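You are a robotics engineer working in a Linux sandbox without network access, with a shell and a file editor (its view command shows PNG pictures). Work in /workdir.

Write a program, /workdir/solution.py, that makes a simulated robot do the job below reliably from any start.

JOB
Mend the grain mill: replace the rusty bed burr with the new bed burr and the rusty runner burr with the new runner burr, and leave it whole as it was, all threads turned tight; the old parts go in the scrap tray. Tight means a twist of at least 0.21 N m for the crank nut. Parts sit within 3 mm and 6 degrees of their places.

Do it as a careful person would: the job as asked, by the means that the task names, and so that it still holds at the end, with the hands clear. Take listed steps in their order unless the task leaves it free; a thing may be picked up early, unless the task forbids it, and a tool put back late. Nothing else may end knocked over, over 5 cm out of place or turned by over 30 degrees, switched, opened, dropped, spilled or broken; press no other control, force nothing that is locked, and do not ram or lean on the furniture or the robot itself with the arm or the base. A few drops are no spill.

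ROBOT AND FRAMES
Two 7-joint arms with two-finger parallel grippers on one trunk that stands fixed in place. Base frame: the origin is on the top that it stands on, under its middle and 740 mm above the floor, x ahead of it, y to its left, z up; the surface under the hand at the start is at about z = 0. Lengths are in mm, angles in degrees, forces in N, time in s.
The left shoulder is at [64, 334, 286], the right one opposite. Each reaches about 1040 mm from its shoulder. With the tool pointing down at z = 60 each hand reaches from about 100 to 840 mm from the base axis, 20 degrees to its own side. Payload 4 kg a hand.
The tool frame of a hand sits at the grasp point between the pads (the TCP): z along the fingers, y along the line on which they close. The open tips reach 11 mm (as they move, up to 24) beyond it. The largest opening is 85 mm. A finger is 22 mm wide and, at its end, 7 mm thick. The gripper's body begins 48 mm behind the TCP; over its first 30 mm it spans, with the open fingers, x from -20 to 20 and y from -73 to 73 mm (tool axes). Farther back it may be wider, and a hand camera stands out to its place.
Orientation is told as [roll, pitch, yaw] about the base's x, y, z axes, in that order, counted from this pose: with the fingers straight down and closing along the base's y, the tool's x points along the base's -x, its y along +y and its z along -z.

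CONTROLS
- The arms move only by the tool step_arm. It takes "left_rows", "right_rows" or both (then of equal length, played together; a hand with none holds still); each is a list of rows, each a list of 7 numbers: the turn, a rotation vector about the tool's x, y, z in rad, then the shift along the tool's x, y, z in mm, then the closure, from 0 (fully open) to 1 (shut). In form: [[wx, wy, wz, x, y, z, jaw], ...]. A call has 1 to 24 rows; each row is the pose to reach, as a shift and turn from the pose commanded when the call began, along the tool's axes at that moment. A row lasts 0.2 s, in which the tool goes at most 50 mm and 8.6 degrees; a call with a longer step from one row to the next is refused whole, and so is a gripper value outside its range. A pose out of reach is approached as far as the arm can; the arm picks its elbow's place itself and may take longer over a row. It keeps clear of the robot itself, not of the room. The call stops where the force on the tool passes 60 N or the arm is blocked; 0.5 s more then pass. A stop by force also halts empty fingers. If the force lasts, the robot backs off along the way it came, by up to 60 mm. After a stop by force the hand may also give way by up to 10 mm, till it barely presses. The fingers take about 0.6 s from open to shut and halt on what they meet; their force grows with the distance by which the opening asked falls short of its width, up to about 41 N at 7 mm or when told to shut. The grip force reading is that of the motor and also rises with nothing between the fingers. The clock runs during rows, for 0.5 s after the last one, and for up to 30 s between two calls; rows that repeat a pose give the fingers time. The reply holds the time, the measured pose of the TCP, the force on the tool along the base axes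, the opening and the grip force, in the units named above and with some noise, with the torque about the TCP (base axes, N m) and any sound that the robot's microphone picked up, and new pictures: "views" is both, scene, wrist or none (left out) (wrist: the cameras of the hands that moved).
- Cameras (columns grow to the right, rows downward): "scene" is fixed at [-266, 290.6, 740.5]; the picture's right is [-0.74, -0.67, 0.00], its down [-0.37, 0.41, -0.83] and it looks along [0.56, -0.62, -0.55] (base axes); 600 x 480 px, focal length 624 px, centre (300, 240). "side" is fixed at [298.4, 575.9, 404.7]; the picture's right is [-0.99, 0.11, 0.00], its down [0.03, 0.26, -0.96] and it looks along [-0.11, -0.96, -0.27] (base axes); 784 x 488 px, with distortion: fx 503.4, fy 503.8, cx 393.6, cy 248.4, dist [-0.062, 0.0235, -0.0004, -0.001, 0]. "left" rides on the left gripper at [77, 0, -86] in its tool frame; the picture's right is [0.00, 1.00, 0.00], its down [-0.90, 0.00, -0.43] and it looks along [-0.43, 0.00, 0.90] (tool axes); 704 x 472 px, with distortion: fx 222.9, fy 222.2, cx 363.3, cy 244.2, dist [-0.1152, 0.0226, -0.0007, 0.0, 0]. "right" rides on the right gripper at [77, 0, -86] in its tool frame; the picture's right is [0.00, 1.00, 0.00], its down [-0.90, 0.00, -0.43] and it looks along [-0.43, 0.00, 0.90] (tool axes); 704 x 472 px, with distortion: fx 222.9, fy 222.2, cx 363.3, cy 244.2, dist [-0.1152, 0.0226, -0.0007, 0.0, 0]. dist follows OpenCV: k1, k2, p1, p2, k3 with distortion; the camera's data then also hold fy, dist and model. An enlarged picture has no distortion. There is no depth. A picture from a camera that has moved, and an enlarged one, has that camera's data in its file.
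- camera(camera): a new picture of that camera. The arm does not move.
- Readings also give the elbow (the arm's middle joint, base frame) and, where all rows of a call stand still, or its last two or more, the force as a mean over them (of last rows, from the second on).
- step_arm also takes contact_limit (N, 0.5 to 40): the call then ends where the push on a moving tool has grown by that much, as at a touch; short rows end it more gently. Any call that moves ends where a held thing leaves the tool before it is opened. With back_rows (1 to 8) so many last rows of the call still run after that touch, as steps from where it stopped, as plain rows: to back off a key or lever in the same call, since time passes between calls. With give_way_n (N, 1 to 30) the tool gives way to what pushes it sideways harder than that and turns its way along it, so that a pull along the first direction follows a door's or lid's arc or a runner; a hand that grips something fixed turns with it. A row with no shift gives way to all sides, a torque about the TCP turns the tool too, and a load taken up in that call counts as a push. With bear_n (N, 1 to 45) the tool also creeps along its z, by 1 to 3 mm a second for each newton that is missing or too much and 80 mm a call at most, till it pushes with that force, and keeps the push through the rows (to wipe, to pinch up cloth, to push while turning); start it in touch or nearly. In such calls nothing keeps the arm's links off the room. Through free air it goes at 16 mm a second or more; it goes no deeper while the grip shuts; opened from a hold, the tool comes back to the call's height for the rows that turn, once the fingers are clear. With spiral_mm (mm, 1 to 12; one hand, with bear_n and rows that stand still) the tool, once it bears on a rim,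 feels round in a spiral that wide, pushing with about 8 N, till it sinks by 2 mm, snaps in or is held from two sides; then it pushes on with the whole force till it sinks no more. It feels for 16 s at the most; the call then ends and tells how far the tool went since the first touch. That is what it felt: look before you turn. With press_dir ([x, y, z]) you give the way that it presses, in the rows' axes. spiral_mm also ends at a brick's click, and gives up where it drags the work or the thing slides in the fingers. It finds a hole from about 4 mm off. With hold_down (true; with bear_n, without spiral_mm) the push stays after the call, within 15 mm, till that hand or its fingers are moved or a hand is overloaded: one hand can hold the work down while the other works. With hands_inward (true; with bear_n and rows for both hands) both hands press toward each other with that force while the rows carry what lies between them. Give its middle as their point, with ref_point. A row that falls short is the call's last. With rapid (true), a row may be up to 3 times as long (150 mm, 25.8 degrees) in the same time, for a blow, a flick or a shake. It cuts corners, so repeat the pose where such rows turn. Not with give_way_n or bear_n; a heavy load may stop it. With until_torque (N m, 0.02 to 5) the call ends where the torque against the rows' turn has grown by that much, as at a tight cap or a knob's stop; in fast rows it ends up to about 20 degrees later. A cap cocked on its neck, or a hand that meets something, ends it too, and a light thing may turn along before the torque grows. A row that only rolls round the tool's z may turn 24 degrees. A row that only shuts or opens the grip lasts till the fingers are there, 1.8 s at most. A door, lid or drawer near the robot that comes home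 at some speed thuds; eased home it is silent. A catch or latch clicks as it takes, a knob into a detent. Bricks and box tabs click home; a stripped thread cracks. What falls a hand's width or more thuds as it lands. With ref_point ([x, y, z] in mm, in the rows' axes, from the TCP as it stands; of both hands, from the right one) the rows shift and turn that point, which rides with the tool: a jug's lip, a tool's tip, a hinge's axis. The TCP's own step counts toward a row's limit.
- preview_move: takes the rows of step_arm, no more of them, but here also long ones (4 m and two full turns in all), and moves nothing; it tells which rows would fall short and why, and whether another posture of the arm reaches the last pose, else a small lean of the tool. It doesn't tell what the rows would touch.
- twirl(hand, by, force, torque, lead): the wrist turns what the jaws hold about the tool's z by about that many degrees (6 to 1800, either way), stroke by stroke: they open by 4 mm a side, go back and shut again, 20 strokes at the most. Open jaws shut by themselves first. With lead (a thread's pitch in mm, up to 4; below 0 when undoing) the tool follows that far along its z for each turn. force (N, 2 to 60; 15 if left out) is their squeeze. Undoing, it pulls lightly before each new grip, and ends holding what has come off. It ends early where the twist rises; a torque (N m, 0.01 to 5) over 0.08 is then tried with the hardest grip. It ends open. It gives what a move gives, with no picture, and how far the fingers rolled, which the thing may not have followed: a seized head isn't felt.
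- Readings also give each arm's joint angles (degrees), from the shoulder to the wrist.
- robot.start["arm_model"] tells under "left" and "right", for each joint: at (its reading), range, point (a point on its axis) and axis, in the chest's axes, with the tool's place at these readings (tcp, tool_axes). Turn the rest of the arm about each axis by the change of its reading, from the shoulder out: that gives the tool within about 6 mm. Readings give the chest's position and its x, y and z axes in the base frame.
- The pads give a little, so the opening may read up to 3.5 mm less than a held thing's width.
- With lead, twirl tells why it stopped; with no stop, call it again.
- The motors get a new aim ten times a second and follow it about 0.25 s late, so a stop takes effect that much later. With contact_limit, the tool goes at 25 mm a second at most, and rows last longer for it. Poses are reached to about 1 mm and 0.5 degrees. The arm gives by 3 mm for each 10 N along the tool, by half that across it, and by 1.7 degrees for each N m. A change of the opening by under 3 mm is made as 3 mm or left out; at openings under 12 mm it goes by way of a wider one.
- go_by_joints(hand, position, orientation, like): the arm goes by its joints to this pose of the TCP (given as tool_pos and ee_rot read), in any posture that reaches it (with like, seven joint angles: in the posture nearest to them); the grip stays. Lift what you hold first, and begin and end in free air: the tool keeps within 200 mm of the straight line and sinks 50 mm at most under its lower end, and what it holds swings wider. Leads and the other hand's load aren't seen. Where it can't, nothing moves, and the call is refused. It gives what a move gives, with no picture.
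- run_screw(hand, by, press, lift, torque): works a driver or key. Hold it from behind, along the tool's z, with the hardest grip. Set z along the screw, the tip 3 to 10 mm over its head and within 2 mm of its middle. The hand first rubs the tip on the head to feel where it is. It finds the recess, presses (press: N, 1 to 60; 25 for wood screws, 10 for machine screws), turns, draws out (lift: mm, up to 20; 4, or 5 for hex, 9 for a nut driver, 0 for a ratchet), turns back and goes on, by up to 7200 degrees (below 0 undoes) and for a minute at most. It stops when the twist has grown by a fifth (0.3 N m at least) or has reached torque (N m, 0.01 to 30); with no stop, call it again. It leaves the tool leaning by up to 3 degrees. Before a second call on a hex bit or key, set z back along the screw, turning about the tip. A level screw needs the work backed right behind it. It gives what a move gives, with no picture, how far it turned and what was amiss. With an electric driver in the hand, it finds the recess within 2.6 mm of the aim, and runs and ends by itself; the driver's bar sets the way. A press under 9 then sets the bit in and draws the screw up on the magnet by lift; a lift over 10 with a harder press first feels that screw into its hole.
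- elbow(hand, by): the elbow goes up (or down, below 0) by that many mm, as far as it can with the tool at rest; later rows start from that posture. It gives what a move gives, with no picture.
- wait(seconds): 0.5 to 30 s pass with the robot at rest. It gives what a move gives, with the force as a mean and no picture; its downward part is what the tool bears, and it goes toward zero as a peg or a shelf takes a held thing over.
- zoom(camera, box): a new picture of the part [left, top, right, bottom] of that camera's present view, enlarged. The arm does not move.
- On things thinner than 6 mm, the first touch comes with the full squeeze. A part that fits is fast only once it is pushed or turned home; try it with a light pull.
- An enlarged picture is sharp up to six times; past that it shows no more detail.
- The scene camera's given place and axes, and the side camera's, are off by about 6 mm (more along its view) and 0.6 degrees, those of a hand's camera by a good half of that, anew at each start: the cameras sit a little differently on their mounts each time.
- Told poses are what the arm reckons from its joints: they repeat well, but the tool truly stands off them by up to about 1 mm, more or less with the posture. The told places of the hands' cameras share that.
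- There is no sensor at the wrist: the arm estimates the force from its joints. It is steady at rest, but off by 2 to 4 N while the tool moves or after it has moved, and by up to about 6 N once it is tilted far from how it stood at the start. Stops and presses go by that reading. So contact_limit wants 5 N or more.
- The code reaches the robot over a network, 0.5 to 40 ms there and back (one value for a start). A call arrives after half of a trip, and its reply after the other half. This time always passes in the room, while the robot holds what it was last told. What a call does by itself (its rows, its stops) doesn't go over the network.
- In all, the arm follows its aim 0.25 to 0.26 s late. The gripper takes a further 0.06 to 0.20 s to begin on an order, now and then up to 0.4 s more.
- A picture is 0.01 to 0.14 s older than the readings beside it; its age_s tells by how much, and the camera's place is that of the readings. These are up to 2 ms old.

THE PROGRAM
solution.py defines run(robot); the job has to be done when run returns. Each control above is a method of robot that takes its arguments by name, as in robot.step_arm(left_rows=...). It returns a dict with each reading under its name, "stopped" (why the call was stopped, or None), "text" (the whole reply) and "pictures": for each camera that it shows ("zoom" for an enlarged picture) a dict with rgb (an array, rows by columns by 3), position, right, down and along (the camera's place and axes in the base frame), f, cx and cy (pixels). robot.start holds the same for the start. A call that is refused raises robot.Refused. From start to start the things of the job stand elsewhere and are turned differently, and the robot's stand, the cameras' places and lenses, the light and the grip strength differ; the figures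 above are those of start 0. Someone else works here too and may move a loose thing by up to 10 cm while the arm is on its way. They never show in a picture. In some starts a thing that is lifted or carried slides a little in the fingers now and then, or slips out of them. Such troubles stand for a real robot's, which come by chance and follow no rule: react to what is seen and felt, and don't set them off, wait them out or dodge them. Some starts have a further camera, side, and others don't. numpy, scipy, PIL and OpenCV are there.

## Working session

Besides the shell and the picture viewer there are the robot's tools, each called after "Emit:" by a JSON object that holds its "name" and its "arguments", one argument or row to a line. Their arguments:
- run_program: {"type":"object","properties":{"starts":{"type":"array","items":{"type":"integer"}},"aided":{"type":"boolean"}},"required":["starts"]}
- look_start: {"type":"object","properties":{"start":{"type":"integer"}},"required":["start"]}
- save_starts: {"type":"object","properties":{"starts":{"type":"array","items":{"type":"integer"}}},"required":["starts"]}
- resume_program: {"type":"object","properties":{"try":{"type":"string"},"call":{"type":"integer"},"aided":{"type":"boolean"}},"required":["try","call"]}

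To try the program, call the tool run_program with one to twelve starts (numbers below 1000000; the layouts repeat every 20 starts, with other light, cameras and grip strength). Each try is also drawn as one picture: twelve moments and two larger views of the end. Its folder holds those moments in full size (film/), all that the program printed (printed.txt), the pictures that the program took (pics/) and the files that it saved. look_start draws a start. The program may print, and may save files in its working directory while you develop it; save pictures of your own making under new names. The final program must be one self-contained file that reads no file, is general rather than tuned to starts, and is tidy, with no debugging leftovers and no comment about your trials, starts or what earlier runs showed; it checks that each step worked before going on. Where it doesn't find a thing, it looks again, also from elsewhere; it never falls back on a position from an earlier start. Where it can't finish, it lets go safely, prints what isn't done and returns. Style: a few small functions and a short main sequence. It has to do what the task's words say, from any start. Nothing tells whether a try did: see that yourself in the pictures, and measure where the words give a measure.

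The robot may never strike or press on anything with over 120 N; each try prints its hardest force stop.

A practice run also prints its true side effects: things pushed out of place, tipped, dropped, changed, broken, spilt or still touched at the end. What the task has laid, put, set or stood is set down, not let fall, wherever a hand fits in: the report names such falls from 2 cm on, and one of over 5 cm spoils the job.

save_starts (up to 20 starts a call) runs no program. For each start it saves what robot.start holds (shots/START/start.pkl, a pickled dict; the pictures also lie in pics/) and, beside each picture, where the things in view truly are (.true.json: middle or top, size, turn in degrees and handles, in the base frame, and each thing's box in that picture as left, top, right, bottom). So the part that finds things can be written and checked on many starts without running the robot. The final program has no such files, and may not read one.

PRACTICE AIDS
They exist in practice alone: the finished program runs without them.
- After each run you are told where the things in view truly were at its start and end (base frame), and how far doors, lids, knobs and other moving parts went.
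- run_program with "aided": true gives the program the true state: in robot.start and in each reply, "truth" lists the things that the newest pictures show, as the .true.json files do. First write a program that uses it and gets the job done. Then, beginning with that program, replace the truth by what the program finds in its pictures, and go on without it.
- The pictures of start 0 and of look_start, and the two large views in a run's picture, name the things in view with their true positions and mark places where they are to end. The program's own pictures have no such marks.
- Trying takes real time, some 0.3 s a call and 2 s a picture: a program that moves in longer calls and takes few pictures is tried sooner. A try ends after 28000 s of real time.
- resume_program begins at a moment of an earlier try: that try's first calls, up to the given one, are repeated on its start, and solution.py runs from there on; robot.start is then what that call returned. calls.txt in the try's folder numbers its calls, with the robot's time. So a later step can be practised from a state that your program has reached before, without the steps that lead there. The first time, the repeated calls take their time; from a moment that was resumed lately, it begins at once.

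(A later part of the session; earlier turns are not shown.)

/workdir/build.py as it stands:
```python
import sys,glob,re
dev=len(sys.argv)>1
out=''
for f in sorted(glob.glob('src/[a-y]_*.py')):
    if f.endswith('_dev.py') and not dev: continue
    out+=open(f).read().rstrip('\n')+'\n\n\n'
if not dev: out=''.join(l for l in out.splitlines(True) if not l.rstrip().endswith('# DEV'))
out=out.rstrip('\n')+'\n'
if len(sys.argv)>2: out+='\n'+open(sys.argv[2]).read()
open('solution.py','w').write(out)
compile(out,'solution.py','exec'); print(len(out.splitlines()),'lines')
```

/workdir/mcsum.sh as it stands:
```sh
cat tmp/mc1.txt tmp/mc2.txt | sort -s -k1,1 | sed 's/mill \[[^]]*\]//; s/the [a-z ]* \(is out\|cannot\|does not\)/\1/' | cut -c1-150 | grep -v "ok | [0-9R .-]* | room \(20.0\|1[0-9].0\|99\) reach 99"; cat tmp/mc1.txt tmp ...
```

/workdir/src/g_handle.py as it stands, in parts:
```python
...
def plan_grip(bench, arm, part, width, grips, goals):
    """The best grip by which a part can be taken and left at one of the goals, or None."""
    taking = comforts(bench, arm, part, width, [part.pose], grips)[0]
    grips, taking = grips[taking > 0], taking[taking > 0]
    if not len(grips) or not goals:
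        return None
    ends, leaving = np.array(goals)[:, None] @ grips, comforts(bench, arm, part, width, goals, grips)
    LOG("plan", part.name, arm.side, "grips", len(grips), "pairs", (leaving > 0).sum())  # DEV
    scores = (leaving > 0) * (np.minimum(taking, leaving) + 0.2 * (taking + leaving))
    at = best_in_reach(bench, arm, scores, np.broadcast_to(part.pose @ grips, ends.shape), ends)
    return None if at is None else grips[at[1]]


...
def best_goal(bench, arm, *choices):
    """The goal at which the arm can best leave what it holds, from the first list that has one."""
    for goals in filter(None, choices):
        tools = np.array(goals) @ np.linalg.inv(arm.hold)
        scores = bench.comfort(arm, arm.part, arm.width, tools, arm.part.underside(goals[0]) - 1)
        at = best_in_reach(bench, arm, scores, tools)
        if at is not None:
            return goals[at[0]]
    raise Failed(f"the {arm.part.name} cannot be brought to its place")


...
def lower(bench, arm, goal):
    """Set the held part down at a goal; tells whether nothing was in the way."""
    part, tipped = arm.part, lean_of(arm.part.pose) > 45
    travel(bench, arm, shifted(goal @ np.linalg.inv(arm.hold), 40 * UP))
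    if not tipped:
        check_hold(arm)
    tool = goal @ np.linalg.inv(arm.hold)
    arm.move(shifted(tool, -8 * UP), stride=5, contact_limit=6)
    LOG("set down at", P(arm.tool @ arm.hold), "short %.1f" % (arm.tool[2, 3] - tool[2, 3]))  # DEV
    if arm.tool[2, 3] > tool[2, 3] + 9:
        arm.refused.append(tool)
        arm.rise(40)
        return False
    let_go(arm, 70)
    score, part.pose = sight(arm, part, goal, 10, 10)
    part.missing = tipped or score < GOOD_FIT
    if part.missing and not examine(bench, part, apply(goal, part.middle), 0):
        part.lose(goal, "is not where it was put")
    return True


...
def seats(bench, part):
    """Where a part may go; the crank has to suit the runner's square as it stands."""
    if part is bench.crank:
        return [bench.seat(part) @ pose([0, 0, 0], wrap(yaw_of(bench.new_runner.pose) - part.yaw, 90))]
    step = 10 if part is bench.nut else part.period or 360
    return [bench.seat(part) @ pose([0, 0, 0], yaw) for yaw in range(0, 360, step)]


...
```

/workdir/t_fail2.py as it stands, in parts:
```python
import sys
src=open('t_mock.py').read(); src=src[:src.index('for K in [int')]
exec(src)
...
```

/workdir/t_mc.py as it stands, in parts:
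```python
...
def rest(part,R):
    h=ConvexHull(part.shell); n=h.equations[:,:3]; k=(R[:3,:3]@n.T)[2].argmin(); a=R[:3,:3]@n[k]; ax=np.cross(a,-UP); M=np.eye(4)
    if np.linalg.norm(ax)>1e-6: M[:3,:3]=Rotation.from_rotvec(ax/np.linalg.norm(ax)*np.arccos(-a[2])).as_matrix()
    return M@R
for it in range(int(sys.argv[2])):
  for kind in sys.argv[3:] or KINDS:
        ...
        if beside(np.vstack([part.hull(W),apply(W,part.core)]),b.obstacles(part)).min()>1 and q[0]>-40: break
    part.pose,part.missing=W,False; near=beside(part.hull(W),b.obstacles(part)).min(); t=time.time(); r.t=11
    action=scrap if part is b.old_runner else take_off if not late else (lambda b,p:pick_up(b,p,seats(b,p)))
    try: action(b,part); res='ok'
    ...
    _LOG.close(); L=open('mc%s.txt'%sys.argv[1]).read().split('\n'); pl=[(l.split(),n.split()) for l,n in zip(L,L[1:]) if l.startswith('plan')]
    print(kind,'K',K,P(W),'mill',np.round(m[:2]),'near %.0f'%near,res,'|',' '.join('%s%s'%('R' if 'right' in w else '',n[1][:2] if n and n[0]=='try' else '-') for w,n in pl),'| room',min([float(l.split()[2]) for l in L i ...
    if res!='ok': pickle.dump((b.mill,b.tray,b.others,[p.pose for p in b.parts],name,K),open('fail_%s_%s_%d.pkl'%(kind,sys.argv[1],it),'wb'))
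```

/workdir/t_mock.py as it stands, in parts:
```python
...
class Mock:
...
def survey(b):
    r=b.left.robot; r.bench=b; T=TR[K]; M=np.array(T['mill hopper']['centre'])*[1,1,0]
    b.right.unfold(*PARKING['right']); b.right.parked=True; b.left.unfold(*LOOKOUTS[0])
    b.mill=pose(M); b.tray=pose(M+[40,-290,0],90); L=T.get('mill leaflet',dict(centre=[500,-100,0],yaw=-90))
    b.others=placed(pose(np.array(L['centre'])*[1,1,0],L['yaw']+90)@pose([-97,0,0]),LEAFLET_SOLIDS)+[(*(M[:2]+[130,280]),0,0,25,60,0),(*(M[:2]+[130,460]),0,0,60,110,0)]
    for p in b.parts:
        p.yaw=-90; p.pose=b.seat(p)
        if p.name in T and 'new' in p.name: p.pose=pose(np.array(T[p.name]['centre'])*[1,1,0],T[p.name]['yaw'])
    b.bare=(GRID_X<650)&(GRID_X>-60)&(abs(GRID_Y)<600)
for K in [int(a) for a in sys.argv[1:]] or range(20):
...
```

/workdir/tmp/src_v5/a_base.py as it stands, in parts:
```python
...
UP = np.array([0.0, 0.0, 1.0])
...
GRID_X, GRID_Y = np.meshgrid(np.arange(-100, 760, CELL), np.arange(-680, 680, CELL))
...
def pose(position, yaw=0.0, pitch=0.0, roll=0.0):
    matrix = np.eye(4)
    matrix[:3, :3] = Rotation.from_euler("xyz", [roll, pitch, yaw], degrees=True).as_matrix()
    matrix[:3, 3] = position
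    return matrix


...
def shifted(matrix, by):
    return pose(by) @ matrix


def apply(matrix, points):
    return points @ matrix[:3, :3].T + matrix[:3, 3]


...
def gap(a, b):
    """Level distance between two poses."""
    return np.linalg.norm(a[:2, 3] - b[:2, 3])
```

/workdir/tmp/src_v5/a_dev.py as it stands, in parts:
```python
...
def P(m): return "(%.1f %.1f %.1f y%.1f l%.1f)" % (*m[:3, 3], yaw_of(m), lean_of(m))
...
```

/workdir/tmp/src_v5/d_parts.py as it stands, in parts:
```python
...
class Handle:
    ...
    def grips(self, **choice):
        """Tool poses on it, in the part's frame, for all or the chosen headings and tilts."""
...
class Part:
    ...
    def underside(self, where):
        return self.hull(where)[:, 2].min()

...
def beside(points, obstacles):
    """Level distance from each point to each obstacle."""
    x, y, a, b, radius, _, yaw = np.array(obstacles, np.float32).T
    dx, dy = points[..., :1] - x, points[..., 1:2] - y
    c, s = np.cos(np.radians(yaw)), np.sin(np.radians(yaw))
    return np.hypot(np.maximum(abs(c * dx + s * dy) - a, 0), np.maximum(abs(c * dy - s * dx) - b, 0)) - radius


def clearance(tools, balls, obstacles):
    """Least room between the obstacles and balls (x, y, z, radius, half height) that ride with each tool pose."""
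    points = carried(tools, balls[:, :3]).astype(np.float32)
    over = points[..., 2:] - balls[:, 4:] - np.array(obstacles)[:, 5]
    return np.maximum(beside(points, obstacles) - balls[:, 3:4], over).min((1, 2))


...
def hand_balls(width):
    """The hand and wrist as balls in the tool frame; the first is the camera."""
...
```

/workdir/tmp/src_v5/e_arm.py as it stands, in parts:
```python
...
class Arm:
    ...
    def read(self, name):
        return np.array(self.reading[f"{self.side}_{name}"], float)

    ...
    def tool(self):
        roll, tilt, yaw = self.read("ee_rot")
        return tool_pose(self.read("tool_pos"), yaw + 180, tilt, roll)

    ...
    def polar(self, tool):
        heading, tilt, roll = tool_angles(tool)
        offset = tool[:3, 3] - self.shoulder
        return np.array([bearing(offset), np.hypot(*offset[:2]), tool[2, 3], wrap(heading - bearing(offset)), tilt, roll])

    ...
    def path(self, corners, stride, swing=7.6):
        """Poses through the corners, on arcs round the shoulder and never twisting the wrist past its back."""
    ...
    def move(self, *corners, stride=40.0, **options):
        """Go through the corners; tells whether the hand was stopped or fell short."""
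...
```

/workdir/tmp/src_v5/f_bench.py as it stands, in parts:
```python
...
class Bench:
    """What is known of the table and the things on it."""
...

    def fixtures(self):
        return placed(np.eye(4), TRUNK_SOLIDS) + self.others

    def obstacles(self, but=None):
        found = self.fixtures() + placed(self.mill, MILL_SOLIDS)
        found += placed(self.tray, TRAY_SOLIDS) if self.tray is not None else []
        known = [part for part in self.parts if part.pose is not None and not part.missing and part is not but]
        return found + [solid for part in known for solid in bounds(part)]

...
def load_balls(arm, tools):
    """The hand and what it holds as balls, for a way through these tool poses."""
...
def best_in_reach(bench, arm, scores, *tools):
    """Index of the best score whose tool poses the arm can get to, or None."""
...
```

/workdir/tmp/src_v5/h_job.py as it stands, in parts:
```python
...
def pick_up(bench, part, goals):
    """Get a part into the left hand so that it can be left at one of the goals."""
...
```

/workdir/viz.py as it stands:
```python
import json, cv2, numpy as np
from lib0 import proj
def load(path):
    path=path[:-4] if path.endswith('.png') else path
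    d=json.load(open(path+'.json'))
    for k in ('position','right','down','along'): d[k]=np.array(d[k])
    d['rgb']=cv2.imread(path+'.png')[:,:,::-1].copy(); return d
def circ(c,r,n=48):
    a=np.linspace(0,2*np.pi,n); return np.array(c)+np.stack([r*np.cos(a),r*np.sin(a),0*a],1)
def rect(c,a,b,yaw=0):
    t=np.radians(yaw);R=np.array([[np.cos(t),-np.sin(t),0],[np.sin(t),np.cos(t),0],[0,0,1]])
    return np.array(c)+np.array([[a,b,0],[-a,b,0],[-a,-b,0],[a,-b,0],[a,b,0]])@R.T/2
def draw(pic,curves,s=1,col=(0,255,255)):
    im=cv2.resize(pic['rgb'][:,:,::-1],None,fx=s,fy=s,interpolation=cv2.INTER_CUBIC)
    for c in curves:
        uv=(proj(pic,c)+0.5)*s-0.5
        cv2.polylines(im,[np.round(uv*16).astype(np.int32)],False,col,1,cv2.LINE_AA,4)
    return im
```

```bash
cd /workdir
sed -i "s/'| room',min(/'| far %.0f'%max([np.hypot(float(l.split()[3][1:])-m[0],float(l.split()[4])-m[1]) for l in L if l.startswith('set down')],default=0),'| room',min(/" t_mc.py
(timeout 560 python3 t_mc.py 11 2 > tmp/mc1.txt 2>&1 & timeout 560 python3 t_mc.py 12 2 > tmp/mc2.txt 2>&1; wait); cat tmp/mc1.txt tmp/mc2.txt | sort -s -k1,1 | cut -c1-190
```

```text
bed0 K 2 (11.0 -165.1 0.0 y117.2 l0.0) mill [ 240. -180.] near 89 ok | 21 | far 0 | room 20.0 reach 99 0s
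bed0 K 19 (197.5 194.9 0.0 y-92.9 l0.0) mill [340. -30.] near 28 ok | 28 23 | far 345 | room 20.0 reach 99 1s
bed0 K 2 (126.4 -183.9 0.0 y120.3 l0.0) mill [ 240. -180.] near 5 ok | 39 22 | far 665 | room 20.0 reach 99 3s
bed0 K 17 (131.5 162.5 0.0 y133.4 l0.0) mill [ 240. -130.] near 103 ok | 49 21 | far 541 | room 20.0 reach 99 1s
bed180 K 4 (72.0 -78.1 12.0 y-153.0 l180.0) mill [ 190. -130.] near 9 FAIL the new bed burr is out of reach |  | far 0 | room 20.0 reach 99 28s
bed180 K 8 (8.2 218.9 12.0 y134.2 l180.0) mill [140. -30.] near 44 ok | 36 35 21 | far 679 | room 20.0 reach 99 10s
bed180 K 12 (167.6 195.3 12.0 y-35.2 l180.0) mill [ 290. -130.] near 93 ok | 36 47 22 | far 687 | room 20.0 reach 99 9s
bed180 K 13 (80.2 74.9 12.0 y-96.6 l180.0) mill [190. -80.] near 12 ok | 27 46 22 | far 716 | room 13.0 reach 99 16s
crank0 K 14 (206.2 -183.2 0.0 y12.6 l0.0) mill [240. -30.] near 23 ok | 25 | far 0 | room 20.0 reach 99 0s
crank0 K 17 (384.6 77.1 0.0 y16.2 l0.0) mill [ 240. -130.] near 34 ok | 20 | far 0 | room 20.0 reach 99 0s
crank0 K 15 (524.3 53.3 0.0 y-11.8 l0.0) mill [ 240. -130.] near 35 ok | 49 36 | far 480 | room 20.0 reach -11 7s
crank0 K 5 (283.2 15.3 0.0 y97.0 l0.0) mill [ 190. -180.] near 11 ok | 45 34 | far 194 | room 20.0 reach 99 0s
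crank163 K 1 (235.7 -21.3 15.7 y-155.8 l163.7) mill [ 290. -130.] near 14 ok | - - 18 - - 34 17 36 | far 625 | room 0.0 reach 99 18s
crank163 K 11 (240.5 73.6 15.7 y-96.5 l163.7) mill [340.  70.] near 5 ok | - - 28 - - 27 16 35 | far 414 | room 20.0 reach 99 9s
crank163 K 6 (-5.7 -142.8 15.7 y-23.7 l163.7) mill [140. -80.] near 2 FAIL the crank is out of reach |  | far 0 | room 20.0 reach 99 10s
crank163 K 12 (242.4 -295.5 15.7 y18.8 l163.7) mill [ 290. -130.] near 21 ok | - 39 - - 43 20 | far 707 | room 20.0 reach 99 9s
crank82 K 9 (495.6 258.7 14.8 y-55.2 l81.5) mill [240. -80.] near 18 ok | - 27 38 35 | far 644 | room 20.0 reach 99 4s
crank82 K 17 (532.9 93.6 14.8 y-79.4 l81.5) mill [ 240. -130.] near 24 FAIL the crank is out of reach |  | far 0 | room 20.0 reach 99 4s
crank82 K 11 (381.7 190.3 14.8 y111.0 l81.5) mill [340.  70.] near 2 ok | - 50 25 | far 278 | room 20.0 reach 99 6s
crank82 K 19 (280.1 -156.1 14.8 y144.1 l81.5) mill [340. -30.] near 37 ok | 22 | far 596 | room 20.0 reach 99 4s
hopper0 K 0 (510.8 292.0 0.0 y-7.5 l0.0) mill [ 190. -180.] near 92 ok | 34 | far 0 | room 20.0 reach 99 0s
hopper0 K 15 (-30.0 -176.8 0.0 y0.6 l0.0) mill [ 240. -130.] near 89 ok | 48 33 | far 180 | room 20.0 reach 99 1s
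hopper0 K 10 (246.0 -38.1 0.0 y-145.7 l0.0) mill [ 240. -180.] near 23 ok | 33 | far 0 | room 20.0 reach 99 0s
hopper0 K 12 (124.3 -252.9 0.0 y86.7 l0.0) mill [ 290. -130.] near 11 ok | 41 33 | far 275 | room 11.0 reach 99 5s
hopper103 K 2 (310.4 -9.4 43.1 y-98.4 l101.2) mill [ 240. -180.] near 11 ok | - 45 30 32 | far 701 | room 20.0 reach 99 7s
hopper103 K 0 (212.1 62.9 43.1 y51.8 l101.2) mill [ 190. -180.] near 3 ok | - 42 36 33 | far 705 | room 20.0 reach 99 9s
hopper103 K 8 (212.8 -152.3 43.0 y-29.7 l101.2) mill [140. -30.] near 4 ok | - 45 27 | far 614 | room 20.0 reach 99 10s
hopper103 K 11 (293.9 204.2 43.0 y-144.4 l101.2) mill [340.  70.] near 27 ok | - 45 30 | far 489 | room 20.0 reach 99 5s
hopper93 K 19 (230.9 -138.5 38.8 y-55.6 l94.3) mill [340. -30.] near 37 ok | 17 34 | far 287 | room 13.0 reach 99 8s
hopper93 K 16 (331.7 181.1 38.9 y3.2 l94.3) mill [340.  70.] near 17 ok | 32 | far 489 | room 20.0 reach 99 2s
hopper93 K 2 (208.0 -341.2 38.9 y-86.5 l94.3) mill [ 240. -180.] near 13 FAIL the hopper cannot be brought to its place | - 32 | far 0 | room 20.0 reach 99 99s
hopper93 K 10 (177.7 -306.7 38.8 y-136.2 l94.3) mill [ 240. -180.] near 15 ok | - 21 27 | far 745 | room 11.0 reach 99 15s
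nut0 K 2 (283.2 -34.9 0.0 y71.1 l0.0) mill [ 240. -180.] near 50 ok | 42 | far 0 | room 20.0 reach 99 0s
nut0 K 8 (322.5 199.9 0.0 y-122.8 l0.0) mill [140. -30.] near 33 ok | 29 | far 0 | room 20.0 reach 99 0s
nut0 K 4 (238.8 -24.8 0.0 y-121.8 l0.0) mill [ 190. -130.] near 11 ok | 27 43 | far 396 | room 20.0 reach 99 1s
nut0 K 13 (285.3 -201.1 0.0 y-125.2 l0.0) mill [190. -80.] near 29 ok | 43 | far 0 | room 20.0 reach 99 0s
nut180 K 10 (127.1 -249.0 15.0 y88.7 l180.0) mill [ 240. -180.] near 18 FAIL the crank nut is out of reach | - 22 | far 0 | room 20.0 reach 99 26s
nut180 K 6 (265.8 -93.7 15.0 y109.8 l180.0) mill [140. -80.] near 31 ok | 14 32 | far 757 | room 20.0 reach 99 13s
nut180 K 16 (228.1 255.7 15.0 y92.7 l180.0) mill [340.  70.] near 13 ok | 16 18 | far 368 | room 20.0 reach 99 7s
nut180 K 15 (170.8 46.7 15.0 y178.9 l180.0) mill [ 240. -130.] near 82 ok | 24 25 43 | far 714 | room 20.0 reach 99 4s
nut90 K 0 (183.7 -59.7 14.7 y-53.9 l90.0) mill [ 190. -180.] near 31 ok | 21 | far 154 | room 20.0 reach 99 2s
nut90 K 16 (381.4 184.2 14.7 y-24.8 l90.0) mill [340.  70.] near 30 ok | - - 43 24 | far 368 | room 20.0 reach 99 7s
nut90 K 0 (319.9 -266.2 14.6 y-170.6 l90.0) mill [ 190. -180.] near 33 ok | - - 38 19 | far 800 | room 20.0 reach 99 14s
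nut90 K 5 (279.4 -14.0 14.6 y92.7 l90.0) mill [ 190. -180.] near 37 ok | - - 50 18 | far 555 | room 20.0 reach 99 8s
oldrunner K 1 (467.9 -407.2 33.2 y122.7 l111.4) mill [ 290. -130.] near 25 ok | R- R- R49 34 - 51 22 | far 601 | room 20.0 reach 99 22s
oldrunner K 12 (232.9 -489.2 33.4 y-42.3 l111.4) mill [ 290. -130.] near 5 ok | - 32 27 - 52 25 | far 759 | room 6.0 reach 99 16s
oldrunner K 19 (347.9 -191.1 33.3 y88.8 l111.4) mill [340. -30.] near 2 ok | - - 42 27 24 | far 647 | room 20.0 reach 99 9s
oldrunner K 16 (326.6 -73.9 31.7 y-44.1 l111.4) mill [340.  70.] near 19 ok | - - 40 21 50 | far 400 | room 20.0 reach 99 6s
runner0 K 14 (197.4 142.3 0.0 y-71.2 l0.0) mill [240. -30.] near 13 ok | 42 35 | far 588 | room 20.0 reach 99 1s
runner0 K 9 (279.2 140.5 0.0 y-29.4 l0.0) mill [240. -80.] near 38 ok | 34 | far 0 | room 20.0 reach 99 0s
runner0 K 17 (79.2 -64.3 0.0 y-151.0 l0.0) mill [ 240. -130.] near 2 ok | 18 | far 0 | room 20.0 reach 99 0s
runner0 K 2 (310.7 -65.3 0.0 y-76.3 l0.0) mill [ 240. -180.] near 6 ok | 33 | far 0 | room 20.0 reach 99 0s
runner112 K 14 (437.2 151.6 33.3 y44.0 l111.4) mill [240. -30.] near 26 ok | - 21 21 35 | far 576 | room 20.0 reach 99 8s
runner112 K 13 (227.0 35.7 33.3 y-47.3 l111.4) mill [190. -80.] near 18 ok | - - 49 17 35 | far 634 | room 20.0 reach 99 8s
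runner112 K 15 (168.9 93.7 31.7 y-139.3 l111.4) mill [ 240. -130.] near 94 ok | 14 35 | far 709 | room 20.0 reach 99 3s
runner112 K 18 (330.0 -10.3 31.6 y13.6 l111.4) mill [ 290. -130.] near 11 ok | - - 41 18 34 | far 685 | room 20.0 reach 99 9s
```

```bash
cd /workdir; python3 - <<'EOF'
import cv2,numpy as np,glob
ims=[cv2.imread(f) for f in sorted(glob.glob('runs/015_start*/bare.png'))]
ims=[cv2.copyMakeBorder(cv2.resize(i,None,fx=.55,fy=.55,interpolation=cv2.INTER_AREA),2,2,2,2,0,value=(0,0,255)) for i in ims]
cv2.imwrite('tmp/a.png',np.vstack([np.hstack(ims[:6]),np.hstack(ims[6:])]))
EOF
```

```text
(no output)
```

View /workdir/tmp/a.png

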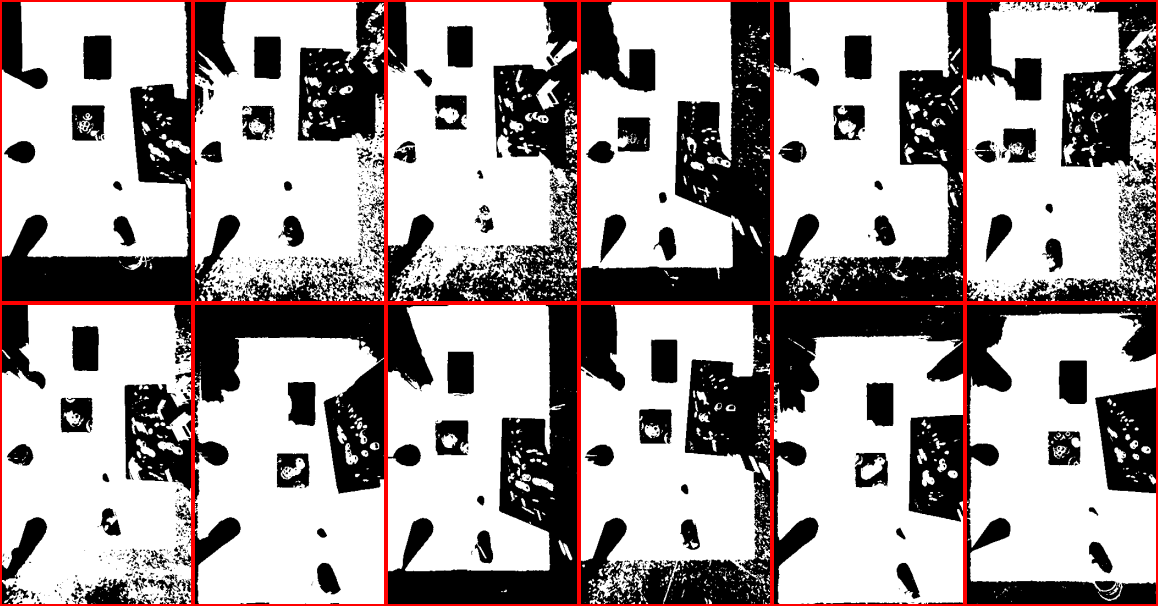

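```bash
cd /workdir; cat t_fail.py; cat t_fail2.py; ls tmp/mock/fail_*_1[12]_*; python3 - <<'EOF'
s=open('t_mock.py').read()
s=s.replace("b.bare=(GRID_X<650)&(GRID_X>-60)&(abs(GRID_Y)<600)","b.bare=(GRID_X<M[0]+440)&(GRID_X>-60)&(abs(GRID_Y-M[1])<600)")
open('t_mock.py','w').write(s)
s=open('src/f_bench.py').read()
s=s.replace('''    def fixtures(self):''','''    def central(self, poses):
        """Less for places far from the mill, from which a part might roll off the table."""
        return np.interp([gap(where, self.mill) for where in poses], [300, 600], [1, 0.35])[:, None]

    def fixtures(self):''')
open('src/f_bench.py','w').write(s)
s=open('src/g_handle.py').read()
s=s.replace("scores = (leaving > 0) * (np.minimum(taking, leaving) + 0.2 * (taking + leaving))","scores = (leaving > 0) * bench.central(goals) * (np.minimum(taking, leaving) + 0.2 * (taking + leaving))")
s=s.replace("at = best_in_reach(bench, arm, scores, tools)\n        if at is not None:\n            return goals","at = best_in_reach(bench, arm, scores * bench.central(goals)[:, 0], tools)\n        if at is not None:\n            return goals")
s=s.replace('''    arm.move(shifted(tool, -8 * UP), stride=5, contact_limit=6)
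''','''    touched = arm.move(shifted(tool, -8 * UP), stride=5, contact_limit=6)
''')
s=s.replace("    if arm.tool[2, 3] > tool[2, 3] + 9:\n","    if not touched or arm.tool[2, 3] > tool[2, 3] + 9:\n")
open('src/g_handle.py','w').write(s)
EOF
grep -h -B1 "^set down" runs/01[45]_start*/log.txt | grep "^  #" | grep -vc "force on the tool changed"; grep -h "^set down" runs/01[45]_start*/log.txt | awk '{print $NF}' | sort -n | awk '{a[NR]=$1} END {print NR, a[1], a[2], a[3], a[int(NR/2)], a[NR-1], a[NR]}'
```

```text
import sys
src=open('t_mock.py').read(); src=src[:src.index('for K in [int')]
exec(src)
for f in sys.argv[1:]:
    mill,tray,others,poses,name,K=pickle.load(open(f,'rb')); r=Mock(K); b=Bench(Arm(r,'left'),Arm(r,'right')); survey(b)
    for p,w in zip(b.parts,poses): p.pose=w
    part=getattr(b,name); arm=b.left; print('==',f,K,P(part.pose),np.round(arm.polar(part.pose)[:2]))
    way=ways_up(b,part,part.pose)[0]; goals=np.array(free_places(b,arm,part,way,ANYWHERE)); print('spots',[tuple(np.round(arm.polar(pose(s))[:2]).astype(int).tolist()) for s in free_spots(b,arm,part,40,ANYWHERE)]); print('goal spots',sorted({tuple((np.round(arm.polar(g)[:2]/[5,20])*[5,20]).astype(int).tolist()) for g in goals}))
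    for h in part.handles:
        G=h.grips(); c=b.comfort(arm,part,h.width,part.pose@G,part.underside(part.pose)); seen=set()
        for k in np.argsort(-c):
            if c[k]<=0: break
            rel=round(tool_angles(G[k])[1]); 
            if rel in seen: continue
            seen.add(rel); lv=b.comfort(arm,part,h.width,goals@G[k]); print('  w',h.width,'rel',np.round(tool_angles(G[k])),'take %.0f'%c[k],np.round(arm.polar(part.pose@G[k])[2:]),'leave %.0f'%lv.max())
import sys
src=open('t_mock.py').read(); src=src[:src.index('for K in [int')]
exec(src)
for f in sys.argv[1:]:
    mill,tray,others,poses,name,K=pickle.load(open(f,'rb')); r=Mock(K); b=Bench(Arm(r,'left'),Arm(r,'right')); survey(b)
    for p,w in zip(b.parts,poses): p.pose=w
    part=getattr(b,name); arm=b.left; print('==',f,K,P(part.pose))
    A=pose([0,0,0],roll=90); turns=[pose([0,0,0],y)@A for y in range(0,360,20)]
    for rad in (300,380,460,520,580,640):
        spot=arm.from_polar(10,rad,0)[:3,3]; b.others=[]
        G=[shifted(t,spot-[0,0,part.underside(t)]) for t in turns]
        e=onward_ease(b,part,np.array(G)); h=part.handles[1]; g=h.grips(tilts=(-54,-45,45,54)); lv=comforts(b,arm,part,h.width,G,g).max(1)
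        print(rad,'onward',np.round(e).astype(int),'\n    from flipped',np.round(lv).astype(int))
tmp/mock/fail_bed180_11_0.pkl
tmp/mock/fail_crank163_12_0.pkl
tmp/mock/fail_crank82_11_1.pkl
tmp/mock/fail_hopper93_12_0.pkl
tmp/mock/fail_nut180_11_0.pkl
0
144 -2.9 -2.4 -2.3 -0.1 6.5 7.1
```

```bash
cd /workdir; python3 build.py dev; cat > t_fail3.py <<'EOF'
import sys
src=open('t_mock.py').read(); src=src[:src.index('for K in [int')]
exec(src)
for f in sys.argv[1:]:
    mill,tray,others,poses,name,K=pickle.load(open(f,'rb')); r=Mock(K); b=Bench(Arm(r,'left'),Arm(r,'right')); survey(b)
    for p,w in zip(b.parts,poses): p.pose=w
    part=getattr(b,name); print('==',f,K,P(part.pose),'mill',mill[:2,3])
    for arm in (b.left,b.right):
      for h in part.handles:
        T=part.pose@h.grips(); balls=hand_balls(h.width+16); floor=part.underside(part.pose)
        low=(T[:,2,:3]@balls[:,:3].T+T[:,2,3:]-balls[:,3]).min(1)-floor; ok=(low>.3)&(abs(T[:,2,1])<.42); T=T[ok]
        if not len(T): print('  ',arm.side,h.width,'none above floor'); continue
        reach=np.minimum(arm.reach(T),arm.reach(pose(110*UP)@T)); O=b.obstacles(part); room=clearance(T,balls,O); k=np.minimum(reach,room).argmax()
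        pts=apply(T[k],balls[:,:3]); d=np.maximum(beside(pts,O)-balls[:,3:4],pts[:,2:]-balls[:,4:]-np.array(O)[:,5]); i,j=np.unravel_index(d.argmin(),d.shape)
        print('  ',arm.side,h.width,'n',len(T),'fine',((reach>3)&(room>3)).sum(),'best reach %.0f room %.1f'%(reach[k],room[k]),np.round(arm.polar(T[k])[3:]),'ball',balls[i,:4],'obst',np.round(O[j]),'max room %.0f'%room.max())
EOF
python3 t_fail3.py fail_bed180_11_0.pkl fail_crank163_12_0.pkl fail_crank82_11_1.pkl fail_hopper93_12_0.pkl fail_nut180_11_0.pkl
```

```text
1684 lines
== fail_bed180_11_0.pkl 4 (72.0 -78.1 12.0 y-153.0 l180.0) mill [ 190. -130.]
   left 58 none above floor
   left 58 n 504 fine 0 best reach 27 room 1.0 [55.  0.  0.] ball [  77.    0. -100.   28.] obst [ 190. -130.    0.    0.   33.   92.    0.] max room 3
   right 58 none above floor
   right 58 n 504 fine 0 best reach -0 room -3.6 [90.  9. -0.] ball [  0.   50.5 -62.   20. ] obst [-20.   0.  90.  35.   0. 130.   0.] max room 3
== fail_crank163_12_0.pkl 6 (-5.7 -142.8 15.7 y-23.7 l163.7) mill [140. -80.]
   left 30 none above floor
   left 30 none above floor
   left 22 n 44 fine 0 best reach 30 room -4.7 [ 62. -47.   2.] ball [ 7.         23.         19.03076923  4.        ] obst [  43. -205.    0.    0.   29.   12.  -35.] max room -4
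   left 22 n 54 fine 0 best reach 37 room -2.1 [ 55. -11.  -2.] ball [  0.  -41.5 -62.   20. ] obst [140. -80.  64.  64.   0.  81.   0.] max room -2
   left 22 n 15 fine 0 best reach -26 room -2.9 [168.  52.  27.] ball [ -7.         -23.           8.03076923   4.        ] obst [  43. -205.    0.    0.   29.   12.  -35.] max room -3
   right 30 none above floor
   right 30 none above floor
   right 22 n 44 fine 0 best reach -6 room -4.7 [-105.  -47.    2.] ball [ 7.         23.         19.03076923  4.        ] obst [  43. -205.    0.    0.   29.   12.  -35.] max room -4
   right 22 n 54 fine 0 best reach 28 room -4.0 [ 68. -43.  -2.] ball [ 7.         23.         19.03076923  4.        ] obst [140. -80.  80.  80.   0.  18.   0.] max room -2
   right 22 n 15 fine 0 best reach -30 room -2.7 [-2. 60. 34.] ball [ -7.         -23.           8.03076923   4.        ] obst [  43. -205.    0.    0.   29.   12.  -35.] max room -3
== fail_crank82_11_1.pkl 17 (532.9 93.6 14.8 y-79.4 l81.5) mill [ 240. -130.]
   left 30 none above floor
   left 30 none above floor
   left 22 n 45 fine 0 best reach 31 room -1.3 [39. -0. 15.] ball [  0.   41.5 -62.   20. ] obst [ 591. -236.   37.  212.    0.  193.   -4.] max room -1
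   left 22 none above floor
   left 22 none above floor
   right 30 none above floor
   right 30 none above floor
   right 22 n 45 fine 0 best reach 17 room -1.3 [-27.  -0.  15.] ball [  0.   41.5 -62.   20. ] obst [ 591. -236.   37.  212.    0.  193.   -4.] max room -1
   right 22 none above floor
   right 22 none above floor
== fail_hopper93_12_0.pkl 2 (208.0 -341.2 38.9 y-86.5 l94.3) mill [ 240. -180.]
   left 57 n 108 fine 4 best reach 18 room 11.6 [ 70. -14.   7.] ball [  0.   -50.25 -62.    20.  ] obst [ 240. -180.   64.   64.    0.   81.    0.] max room 28
   right 57 n 108 fine 0 best reach -12 room 4.7 [-21. -22.  18.] ball [  0.   -50.25 -62.    20.  ] obst [ 240. -180.   64.   64.    0.   81.    0.] max room 28
== fail_nut180_11_0.pkl 10 (127.1 -249.0 15.0 y88.7 l180.0) mill [ 240. -180.]
   left 29 none above floor
   left 29 n 504 fine 3 best reach 13 room 4.3 [33. 27.  0.] ball [  7.         -26.5         18.07058824   4.        ] obst [ 240. -180.   80.   80.    0.   18.    0.] max room 9
   right 29 none above floor
   right 29 n 504 fine 0 best reach 3 room 1.9 [ 54. -36.  -0.] ball [-7.         26.5        18.07058824  4.        ] obst [ 240. -180.   80.   80.    0.   18.    0.] max room 9
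```

```bash
cd /workdir; cat > t_fail4.py <<'EOF'
# replay a failed MC case from its first state
import sys
src=open('t_mc.py').read(); a=src.index('for it in range'); sys.argv=[sys.argv[0],'99']+sys.argv[1:]
exec(src[:a])
for f in sys.argv[2:]:
    mill,tray,others,poses,name,K,late=pickle.load(open(f,'rb')); _LOG=sys.stdout; r=Mock(K); b=Bench(Arm(r,'left'),Arm(r,'right')); survey(b); r.t=11
    for p,w in zip(b.parts,poses): p.pose=w
    part=getattr(b,name); print('==',f,K,P(part.pose),'mill',mill[:2,3])
    action=scrap if part is b.old_runner else take_off if not late else (lambda b,p:pick_up(b,p,seats(b,p)))
    try: action(b,part); print('ok')
    except (Failed,Hopeless) as e: print('FAIL',e)
EOF
python3 - <<'EOF'
s=open('t_mc.py').read()
s=s.replace("t=time.time(); r.t=11\n","t=time.time(); r.t=11; first=[p.pose.copy() for p in b.parts]\n")
s=s.replace("[p.pose for p in b.parts],name,K)","first,name,K,late)")
open('t_mc.py','w').write(s)
s=open('t_fail3.py').read().replace("name,K=pickle","name,K,late=pickle"); open('t_fail3.py','w').write(s)
EOF
rm tmp/mock/fail_*; (timeout 570 python3 t_mc.py 11 9 > tmp/mc1.txt 2>&1 & timeout 570 python3 t_mc.py 12 9 > tmp/mc2.txt 2>&1; wait); sh mcsum.sh | tail -1; cat tmp/mc1.txt tmp/mc2.txt | grep -v " ok |" | sort -s -k1,1 | cut -c1-190; cat tmp/mc1.txt tmp/mc2.txt | grep -o "far [0-9]*" | awk '$2>0{print $2}' | sort -n | awk '{a[NR]=$1} END {print NR, a[int(NR/4)], a[int(NR/2)], a[int(NR*.75)], a[int(NR*.9)], a[NR]}'
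```

```text
hopper0 9/9 2s; bed180 8/9 18s; crank163 7/10 11s; hopper103 10/11 8s; runner112 11/11 6s; nut180 8/9 21s; nut0 9/9 0s; crank82 8/11 3s; crank0 9/9 1s; oldrunner 11/11 11s; runner0 9/9 0s; bed0 9/9 3s; nut90 9/10 6s; hopper93 10/11 14s; 
bed180 K 4 (72.0 -78.1 12.0 y-153.0 l180.0) mill [ 190. -130.] near 9 FAIL the new bed burr is out of reach |  | far 0 | room 20.0 reach 99 20s
crank163 K 6 (-5.7 -142.8 15.7 y-23.7 l163.7) mill [140. -80.] near 2 FAIL the crank is out of reach |  | far 0 | room 20.0 reach 99 5s
crank163 K 2 (190.3 -39.8 15.7 y-155.9 l163.7) mill [ 240. -180.] near 20 FAIL the crank cannot be taken as it must | - 24 - - 12 - - 47 - - 49 - - 50 - - 50 - - 50 | far 577 | room 20.0 rea
crank163 K 10 (343.4 -285.1 15.7 y-174.9 l163.7) mill [ 240. -180.] near 20 FAIL the crank is out of reach |  | far 0 | room 20.0 reach 99 5s
crank82 K 17 (532.9 93.6 14.8 y-79.4 l81.5) mill [ 240. -130.] near 24 FAIL the crank is out of reach |  | far 0 | room 20.0 reach 99 4s
crank82 K 9 (313.9 -187.0 14.8 y54.3 l81.5) mill [240. -80.] near 3 FAIL the crank is out of reach |  | far 0 | room 20.0 reach 99 3s
crank82 K 8 (285.8 125.6 14.8 y110.4 l81.5) mill [140. -30.] near 2 FAIL the crank is out of reach |  | far 0 | room 20.0 reach 99 3s
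hopper103 K 9 (128.4 -59.8 43.0 y-81.3 l101.2) mill [240. -80.] near 9 FAIL the hopper is out of reach |  | far 0 | room 20.0 reach 99 3s
hopper93 K 2 (208.0 -341.2 38.9 y-86.5 l94.3) mill [ 240. -180.] near 13 FAIL the hopper cannot be brought to its place | - 29 | far 0 | room 20.0 reach 99 77s
nut180 K 10 (127.1 -249.0 15.0 y88.7 l180.0) mill [ 240. -180.] near 18 FAIL the crank nut is out of reach | - 18 | far 0 | room 20.0 reach 99 21s
nut90 K 10 (261.2 -85.4 14.7 y36.5 l90.0) mill [ 240. -180.] near 9 FAIL the crank nut is out of reach |  | far 0 | room 20.0 reach 99 8s
101 300 431 526 593 671
```

```bash
cd /workdir; ls tmp/mock/fail_*; python3 - <<'EOF'
import pickle,glob
for f in sorted(glob.glob('tmp/mock/fail_*')):
    d=pickle.load(open(f,'rb')); print(f,d[5])
EOF
timeout 300 python3 t_fail4.py fail_hopper93_12_0.pkl | grep -v "^preview" | cut -c1-160 | head -30
```

```text
tmp/mock/fail_bed180_11_0.pkl
tmp/mock/fail_crank163_12_0.pkl
tmp/mock/fail_crank163_12_2.pkl
tmp/mock/fail_crank163_12_4.pkl
tmp/mock/fail_crank82_11_1.pkl
tmp/mock/fail_crank82_11_2.pkl
tmp/mock/fail_crank82_12_4.pkl
tmp/mock/fail_hopper103_11_2.pkl
tmp/mock/fail_hopper93_12_0.pkl
tmp/mock/fail_nut180_11_0.pkl
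tmp/mock/fail_nut90_11_3.pkl
tmp/mock/fail_bed180_11_0.pkl 4
tmp/mock/fail_crank163_12_0.pkl 6
tmp/mock/fail_crank163_12_2.pkl 2
tmp/mock/fail_crank163_12_4.pkl 10
tmp/mock/fail_crank82_11_1.pkl 17
tmp/mock/fail_crank82_11_2.pkl 9
tmp/mock/fail_crank82_12_4.pkl 8
tmp/mock/fail_hopper103_11_2.pkl 9
tmp/mock/fail_hopper93_12_0.pkl 2
tmp/mock/fail_nut180_11_0.pkl 10
tmp/mock/fail_nut90_11_3.pkl 10
== fail_hopper93_12_0.pkl 2 (208.0 -341.2 38.9 y-86.5 l94.3) mill [ 240. -180.]
plan hopper left grips 4 pairs 0
plan hopper left grips 4 pairs 75
try 29.1 [-83. 664.  47.  70. -14.   7.] [-63. 241.  47. -70. -14.   7.]
travel room 20 reach 3 via [216]
try 22.8 [-63. 241.  47. -70. -14.   7.]
try 20.0 [ -7. 482.  47. -65. -14.   7.]
try 18.4 [ -8. 472.  47. -24. -14.   7.]
try 17.0 [-11. 474.  47.  19. -14.   7.]
try 15.7 [-13. 481.  47.  60. -14.   7.]
try 14.3 [ -7. 496.  47. -86. -14.   7.]
try 13.3 [  2. 529.  47. -74. -14.   7.]
try 13.1 [ -3. 516.  47.  30. -14.   7.]
try 13.0 [  0. 515.  47. -13. -14.   7.]
try 12.8 [ -4. 526.  47.  71. -14.   7.]
try 10.2 [  -7.  509.   47. -106.  -14.    7.]
try 9.8 [ -7. 476.  47. -45. -14.   7.]
try 9.5 [ -9. 471.  47.  -4. -14.   7.]
try 9.2 [  1. 517.  47. -33. -14.   7.]
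try 8.6 [  2. 542.  47. -94. -14.   7.]
try 8.4 [-12. 476.  47.  40. -14.   7.]
try 8.4 [ -4. 539.  47.  91. -14.   7.]
try 7.1 [ -2. 515.  47.   9. -14.   7.]
try 6.5 [ -3. 520.  47.  51. -14.   7.]
try 6.4 [  1. 522.  47. -54. -14.   7.]
FAIL the hopper cannot be brought to its place
```

```bash
cd /workdir; cat > t_tmp.py <<'EOF'
import sys
src=open('t_fail4.py').read(); a=src.index('for f in sys.argv[2:]')
exec(src[:a])
_r=routes
def routes(bench,arm,target):
    w=_r(bench,arm,target)
    if arm.part and w[0][1]<=0:
        c=w[0][0]; poses=np.array(arm.path([c[0],*c,target],20.)); B=load_balls(arm,c); O=bench.obstacles(arm.part); room=clearance(poses,B,O); k=room.argmin()
        pts=apply(poses[k],B[:,:3]); d=np.maximum(beside(pts,O)-B[:,3:4],pts[:,2:]-B[:,4:]-np.array(O)[:,5]); i,j=np.unravel_index(d.argmin(),d.shape)
        print('room',w[0][1:],k,len(poses),np.round(arm.polar(poses[k])),B[i],np.round(O[j])); print([np.round(arm.polar(x)) for x in c]); sys.exit()
    return w
exec(src[a:])
EOF
timeout 300 python3 t_tmp.py fail_hopper93_12_0.pkl | grep -v "^preview" | cut -c1-260 | tail -3; timeout 300 python3 t_fail4.py fail_crank163_12_2.pkl | grep -v "^preview" | cut -c1-160 | head -30
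```

```text
== fail_crank163_12_2.pkl 2 (190.3 -39.8 15.7 y-155.9 l163.7) mill [ 240. -180.]
plan crank left grips 24 pairs 0
plan crank left grips 24 pairs 196
try 24.4 [-83. 407.  34. -83.   7.  -2.] [ -6. 524.  34.  40.   7.  -2.]
travel room 20 reach 3 via []
try 22.5 [ -6. 524.  34.  40.   7.  -2.]
travel room 20 reach 3 via [154, 184, 214]
set down at (518.5 215.2 15.7 y44.1 l163.7) short 0.0
plan crank left grips 5 pairs 0
plan crank left grips 30 pairs 0
plan crank left grips 1 pairs 1
try 12.4 [ -5. 514.  30. 109. -50.  26.] [ -2. 587.  29.  85.  35. -12.]
travel room 20 reach 3 via [124, 123]
try 8.4 [ -2. 587.  29.  85.  35. -12.]
travel room 20 reach 3 via [150, 159]
set down at (559.5 301.0 15.0 y-0.0 l90.0) short 0.0
plan crank left grips 24 pairs 0
plan crank left grips 2 pairs 0
plan crank left grips 24 pairs 886
try 47.3 [ -1. 585.  27. -90. -27.   3.] [-49. 355.  27. -62. -27.   3.]
travel room 20 reach 3 via []
try 35.1 [-49. 355.  27. -62. -27.   3.]
travel room 20 reach 3 via [327, 222, 117]
set down at (205.5 74.9 15.0 y-20.0 l90.0) short 0.0
plan crank left grips 14 pairs 0
plan crank left grips 1 pairs 0
plan crank left grips 14 pairs 558
try 49.7 [-49. 353.  28. -62. -18.   3.] [-51. 361.  28. -79. -18.   3.]
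travel room 20 reach 3 via []
try 35.9 [-51. 361.  28. -79. -18.   3.]Traceback (most recent call last):
  File "/workdir/t_tmp.py", line 12, in <module>
    exec(src[a:])
    ~~~~^^^^^^^^^
  File "<string>", line 1, in <module>
NameError: name 'ees' is not defined
```

```bash
cd /workdir; sed -i "s/^src=open('t_fail4.py').read(); a=src.index/SRC=open('t_fail4.py').read(); AA=SRC.index/; s/^exec(src\[:a\])/exec(SRC[:AA])/; s/^exec(src\[a:\])/exec(SRC[AA:])/" t_tmp.py
python3 - <<'EOF'
s=open('t_mc.py').read()
s=s.replace("h=ConvexHull(part.shell); n=h.equations[:,:3];","h=ConvexHull(part.shell); n=h.equations[:,:3]; c=h.points[h.simplices]; n=n[np.linalg.norm(np.cross(c[:,1]-c[:,0],c[:,2]-c[:,0]),axis=1)>(700 if part.name=='crank' else 0)];")
open('t_mc.py','w').write(s)
EOF
timeout 300 python3 t_tmp.py fail_hopper93_12_0.pkl | grep -v "^preview" | cut -c1-260 | tail -3; timeout 300 python3 t_fail4.py fail_crank163_12_2.pkl | grep -v "^preview" | cut -c1-160 | grep "set down\|^ok\|FAIL"
```

```text
room (np.float64(-16.467208862304688), np.float64(3.0)) 0 29 [-83. 664. 217.  70. -14.   7.] [-1.00970735e+01 -2.70911037e-14  1.65081171e+01  3.90000000e+01
  3.90000000e+01] [  60. -330.    0.    0.   50.  999.    0.]
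[array([-83., 664., 217.,  70., -14.,   7.]), array([-73., 362., 202.,  -0., -14.,   7.]), array([-63., 241., 187., -70., -14.,   7.])]
set down at (518.5 215.2 15.7 y44.1 l163.7) short 0.0
set down at (559.5 320.0 0.0 y-0.0 l0.0) short 0.0
ok
```

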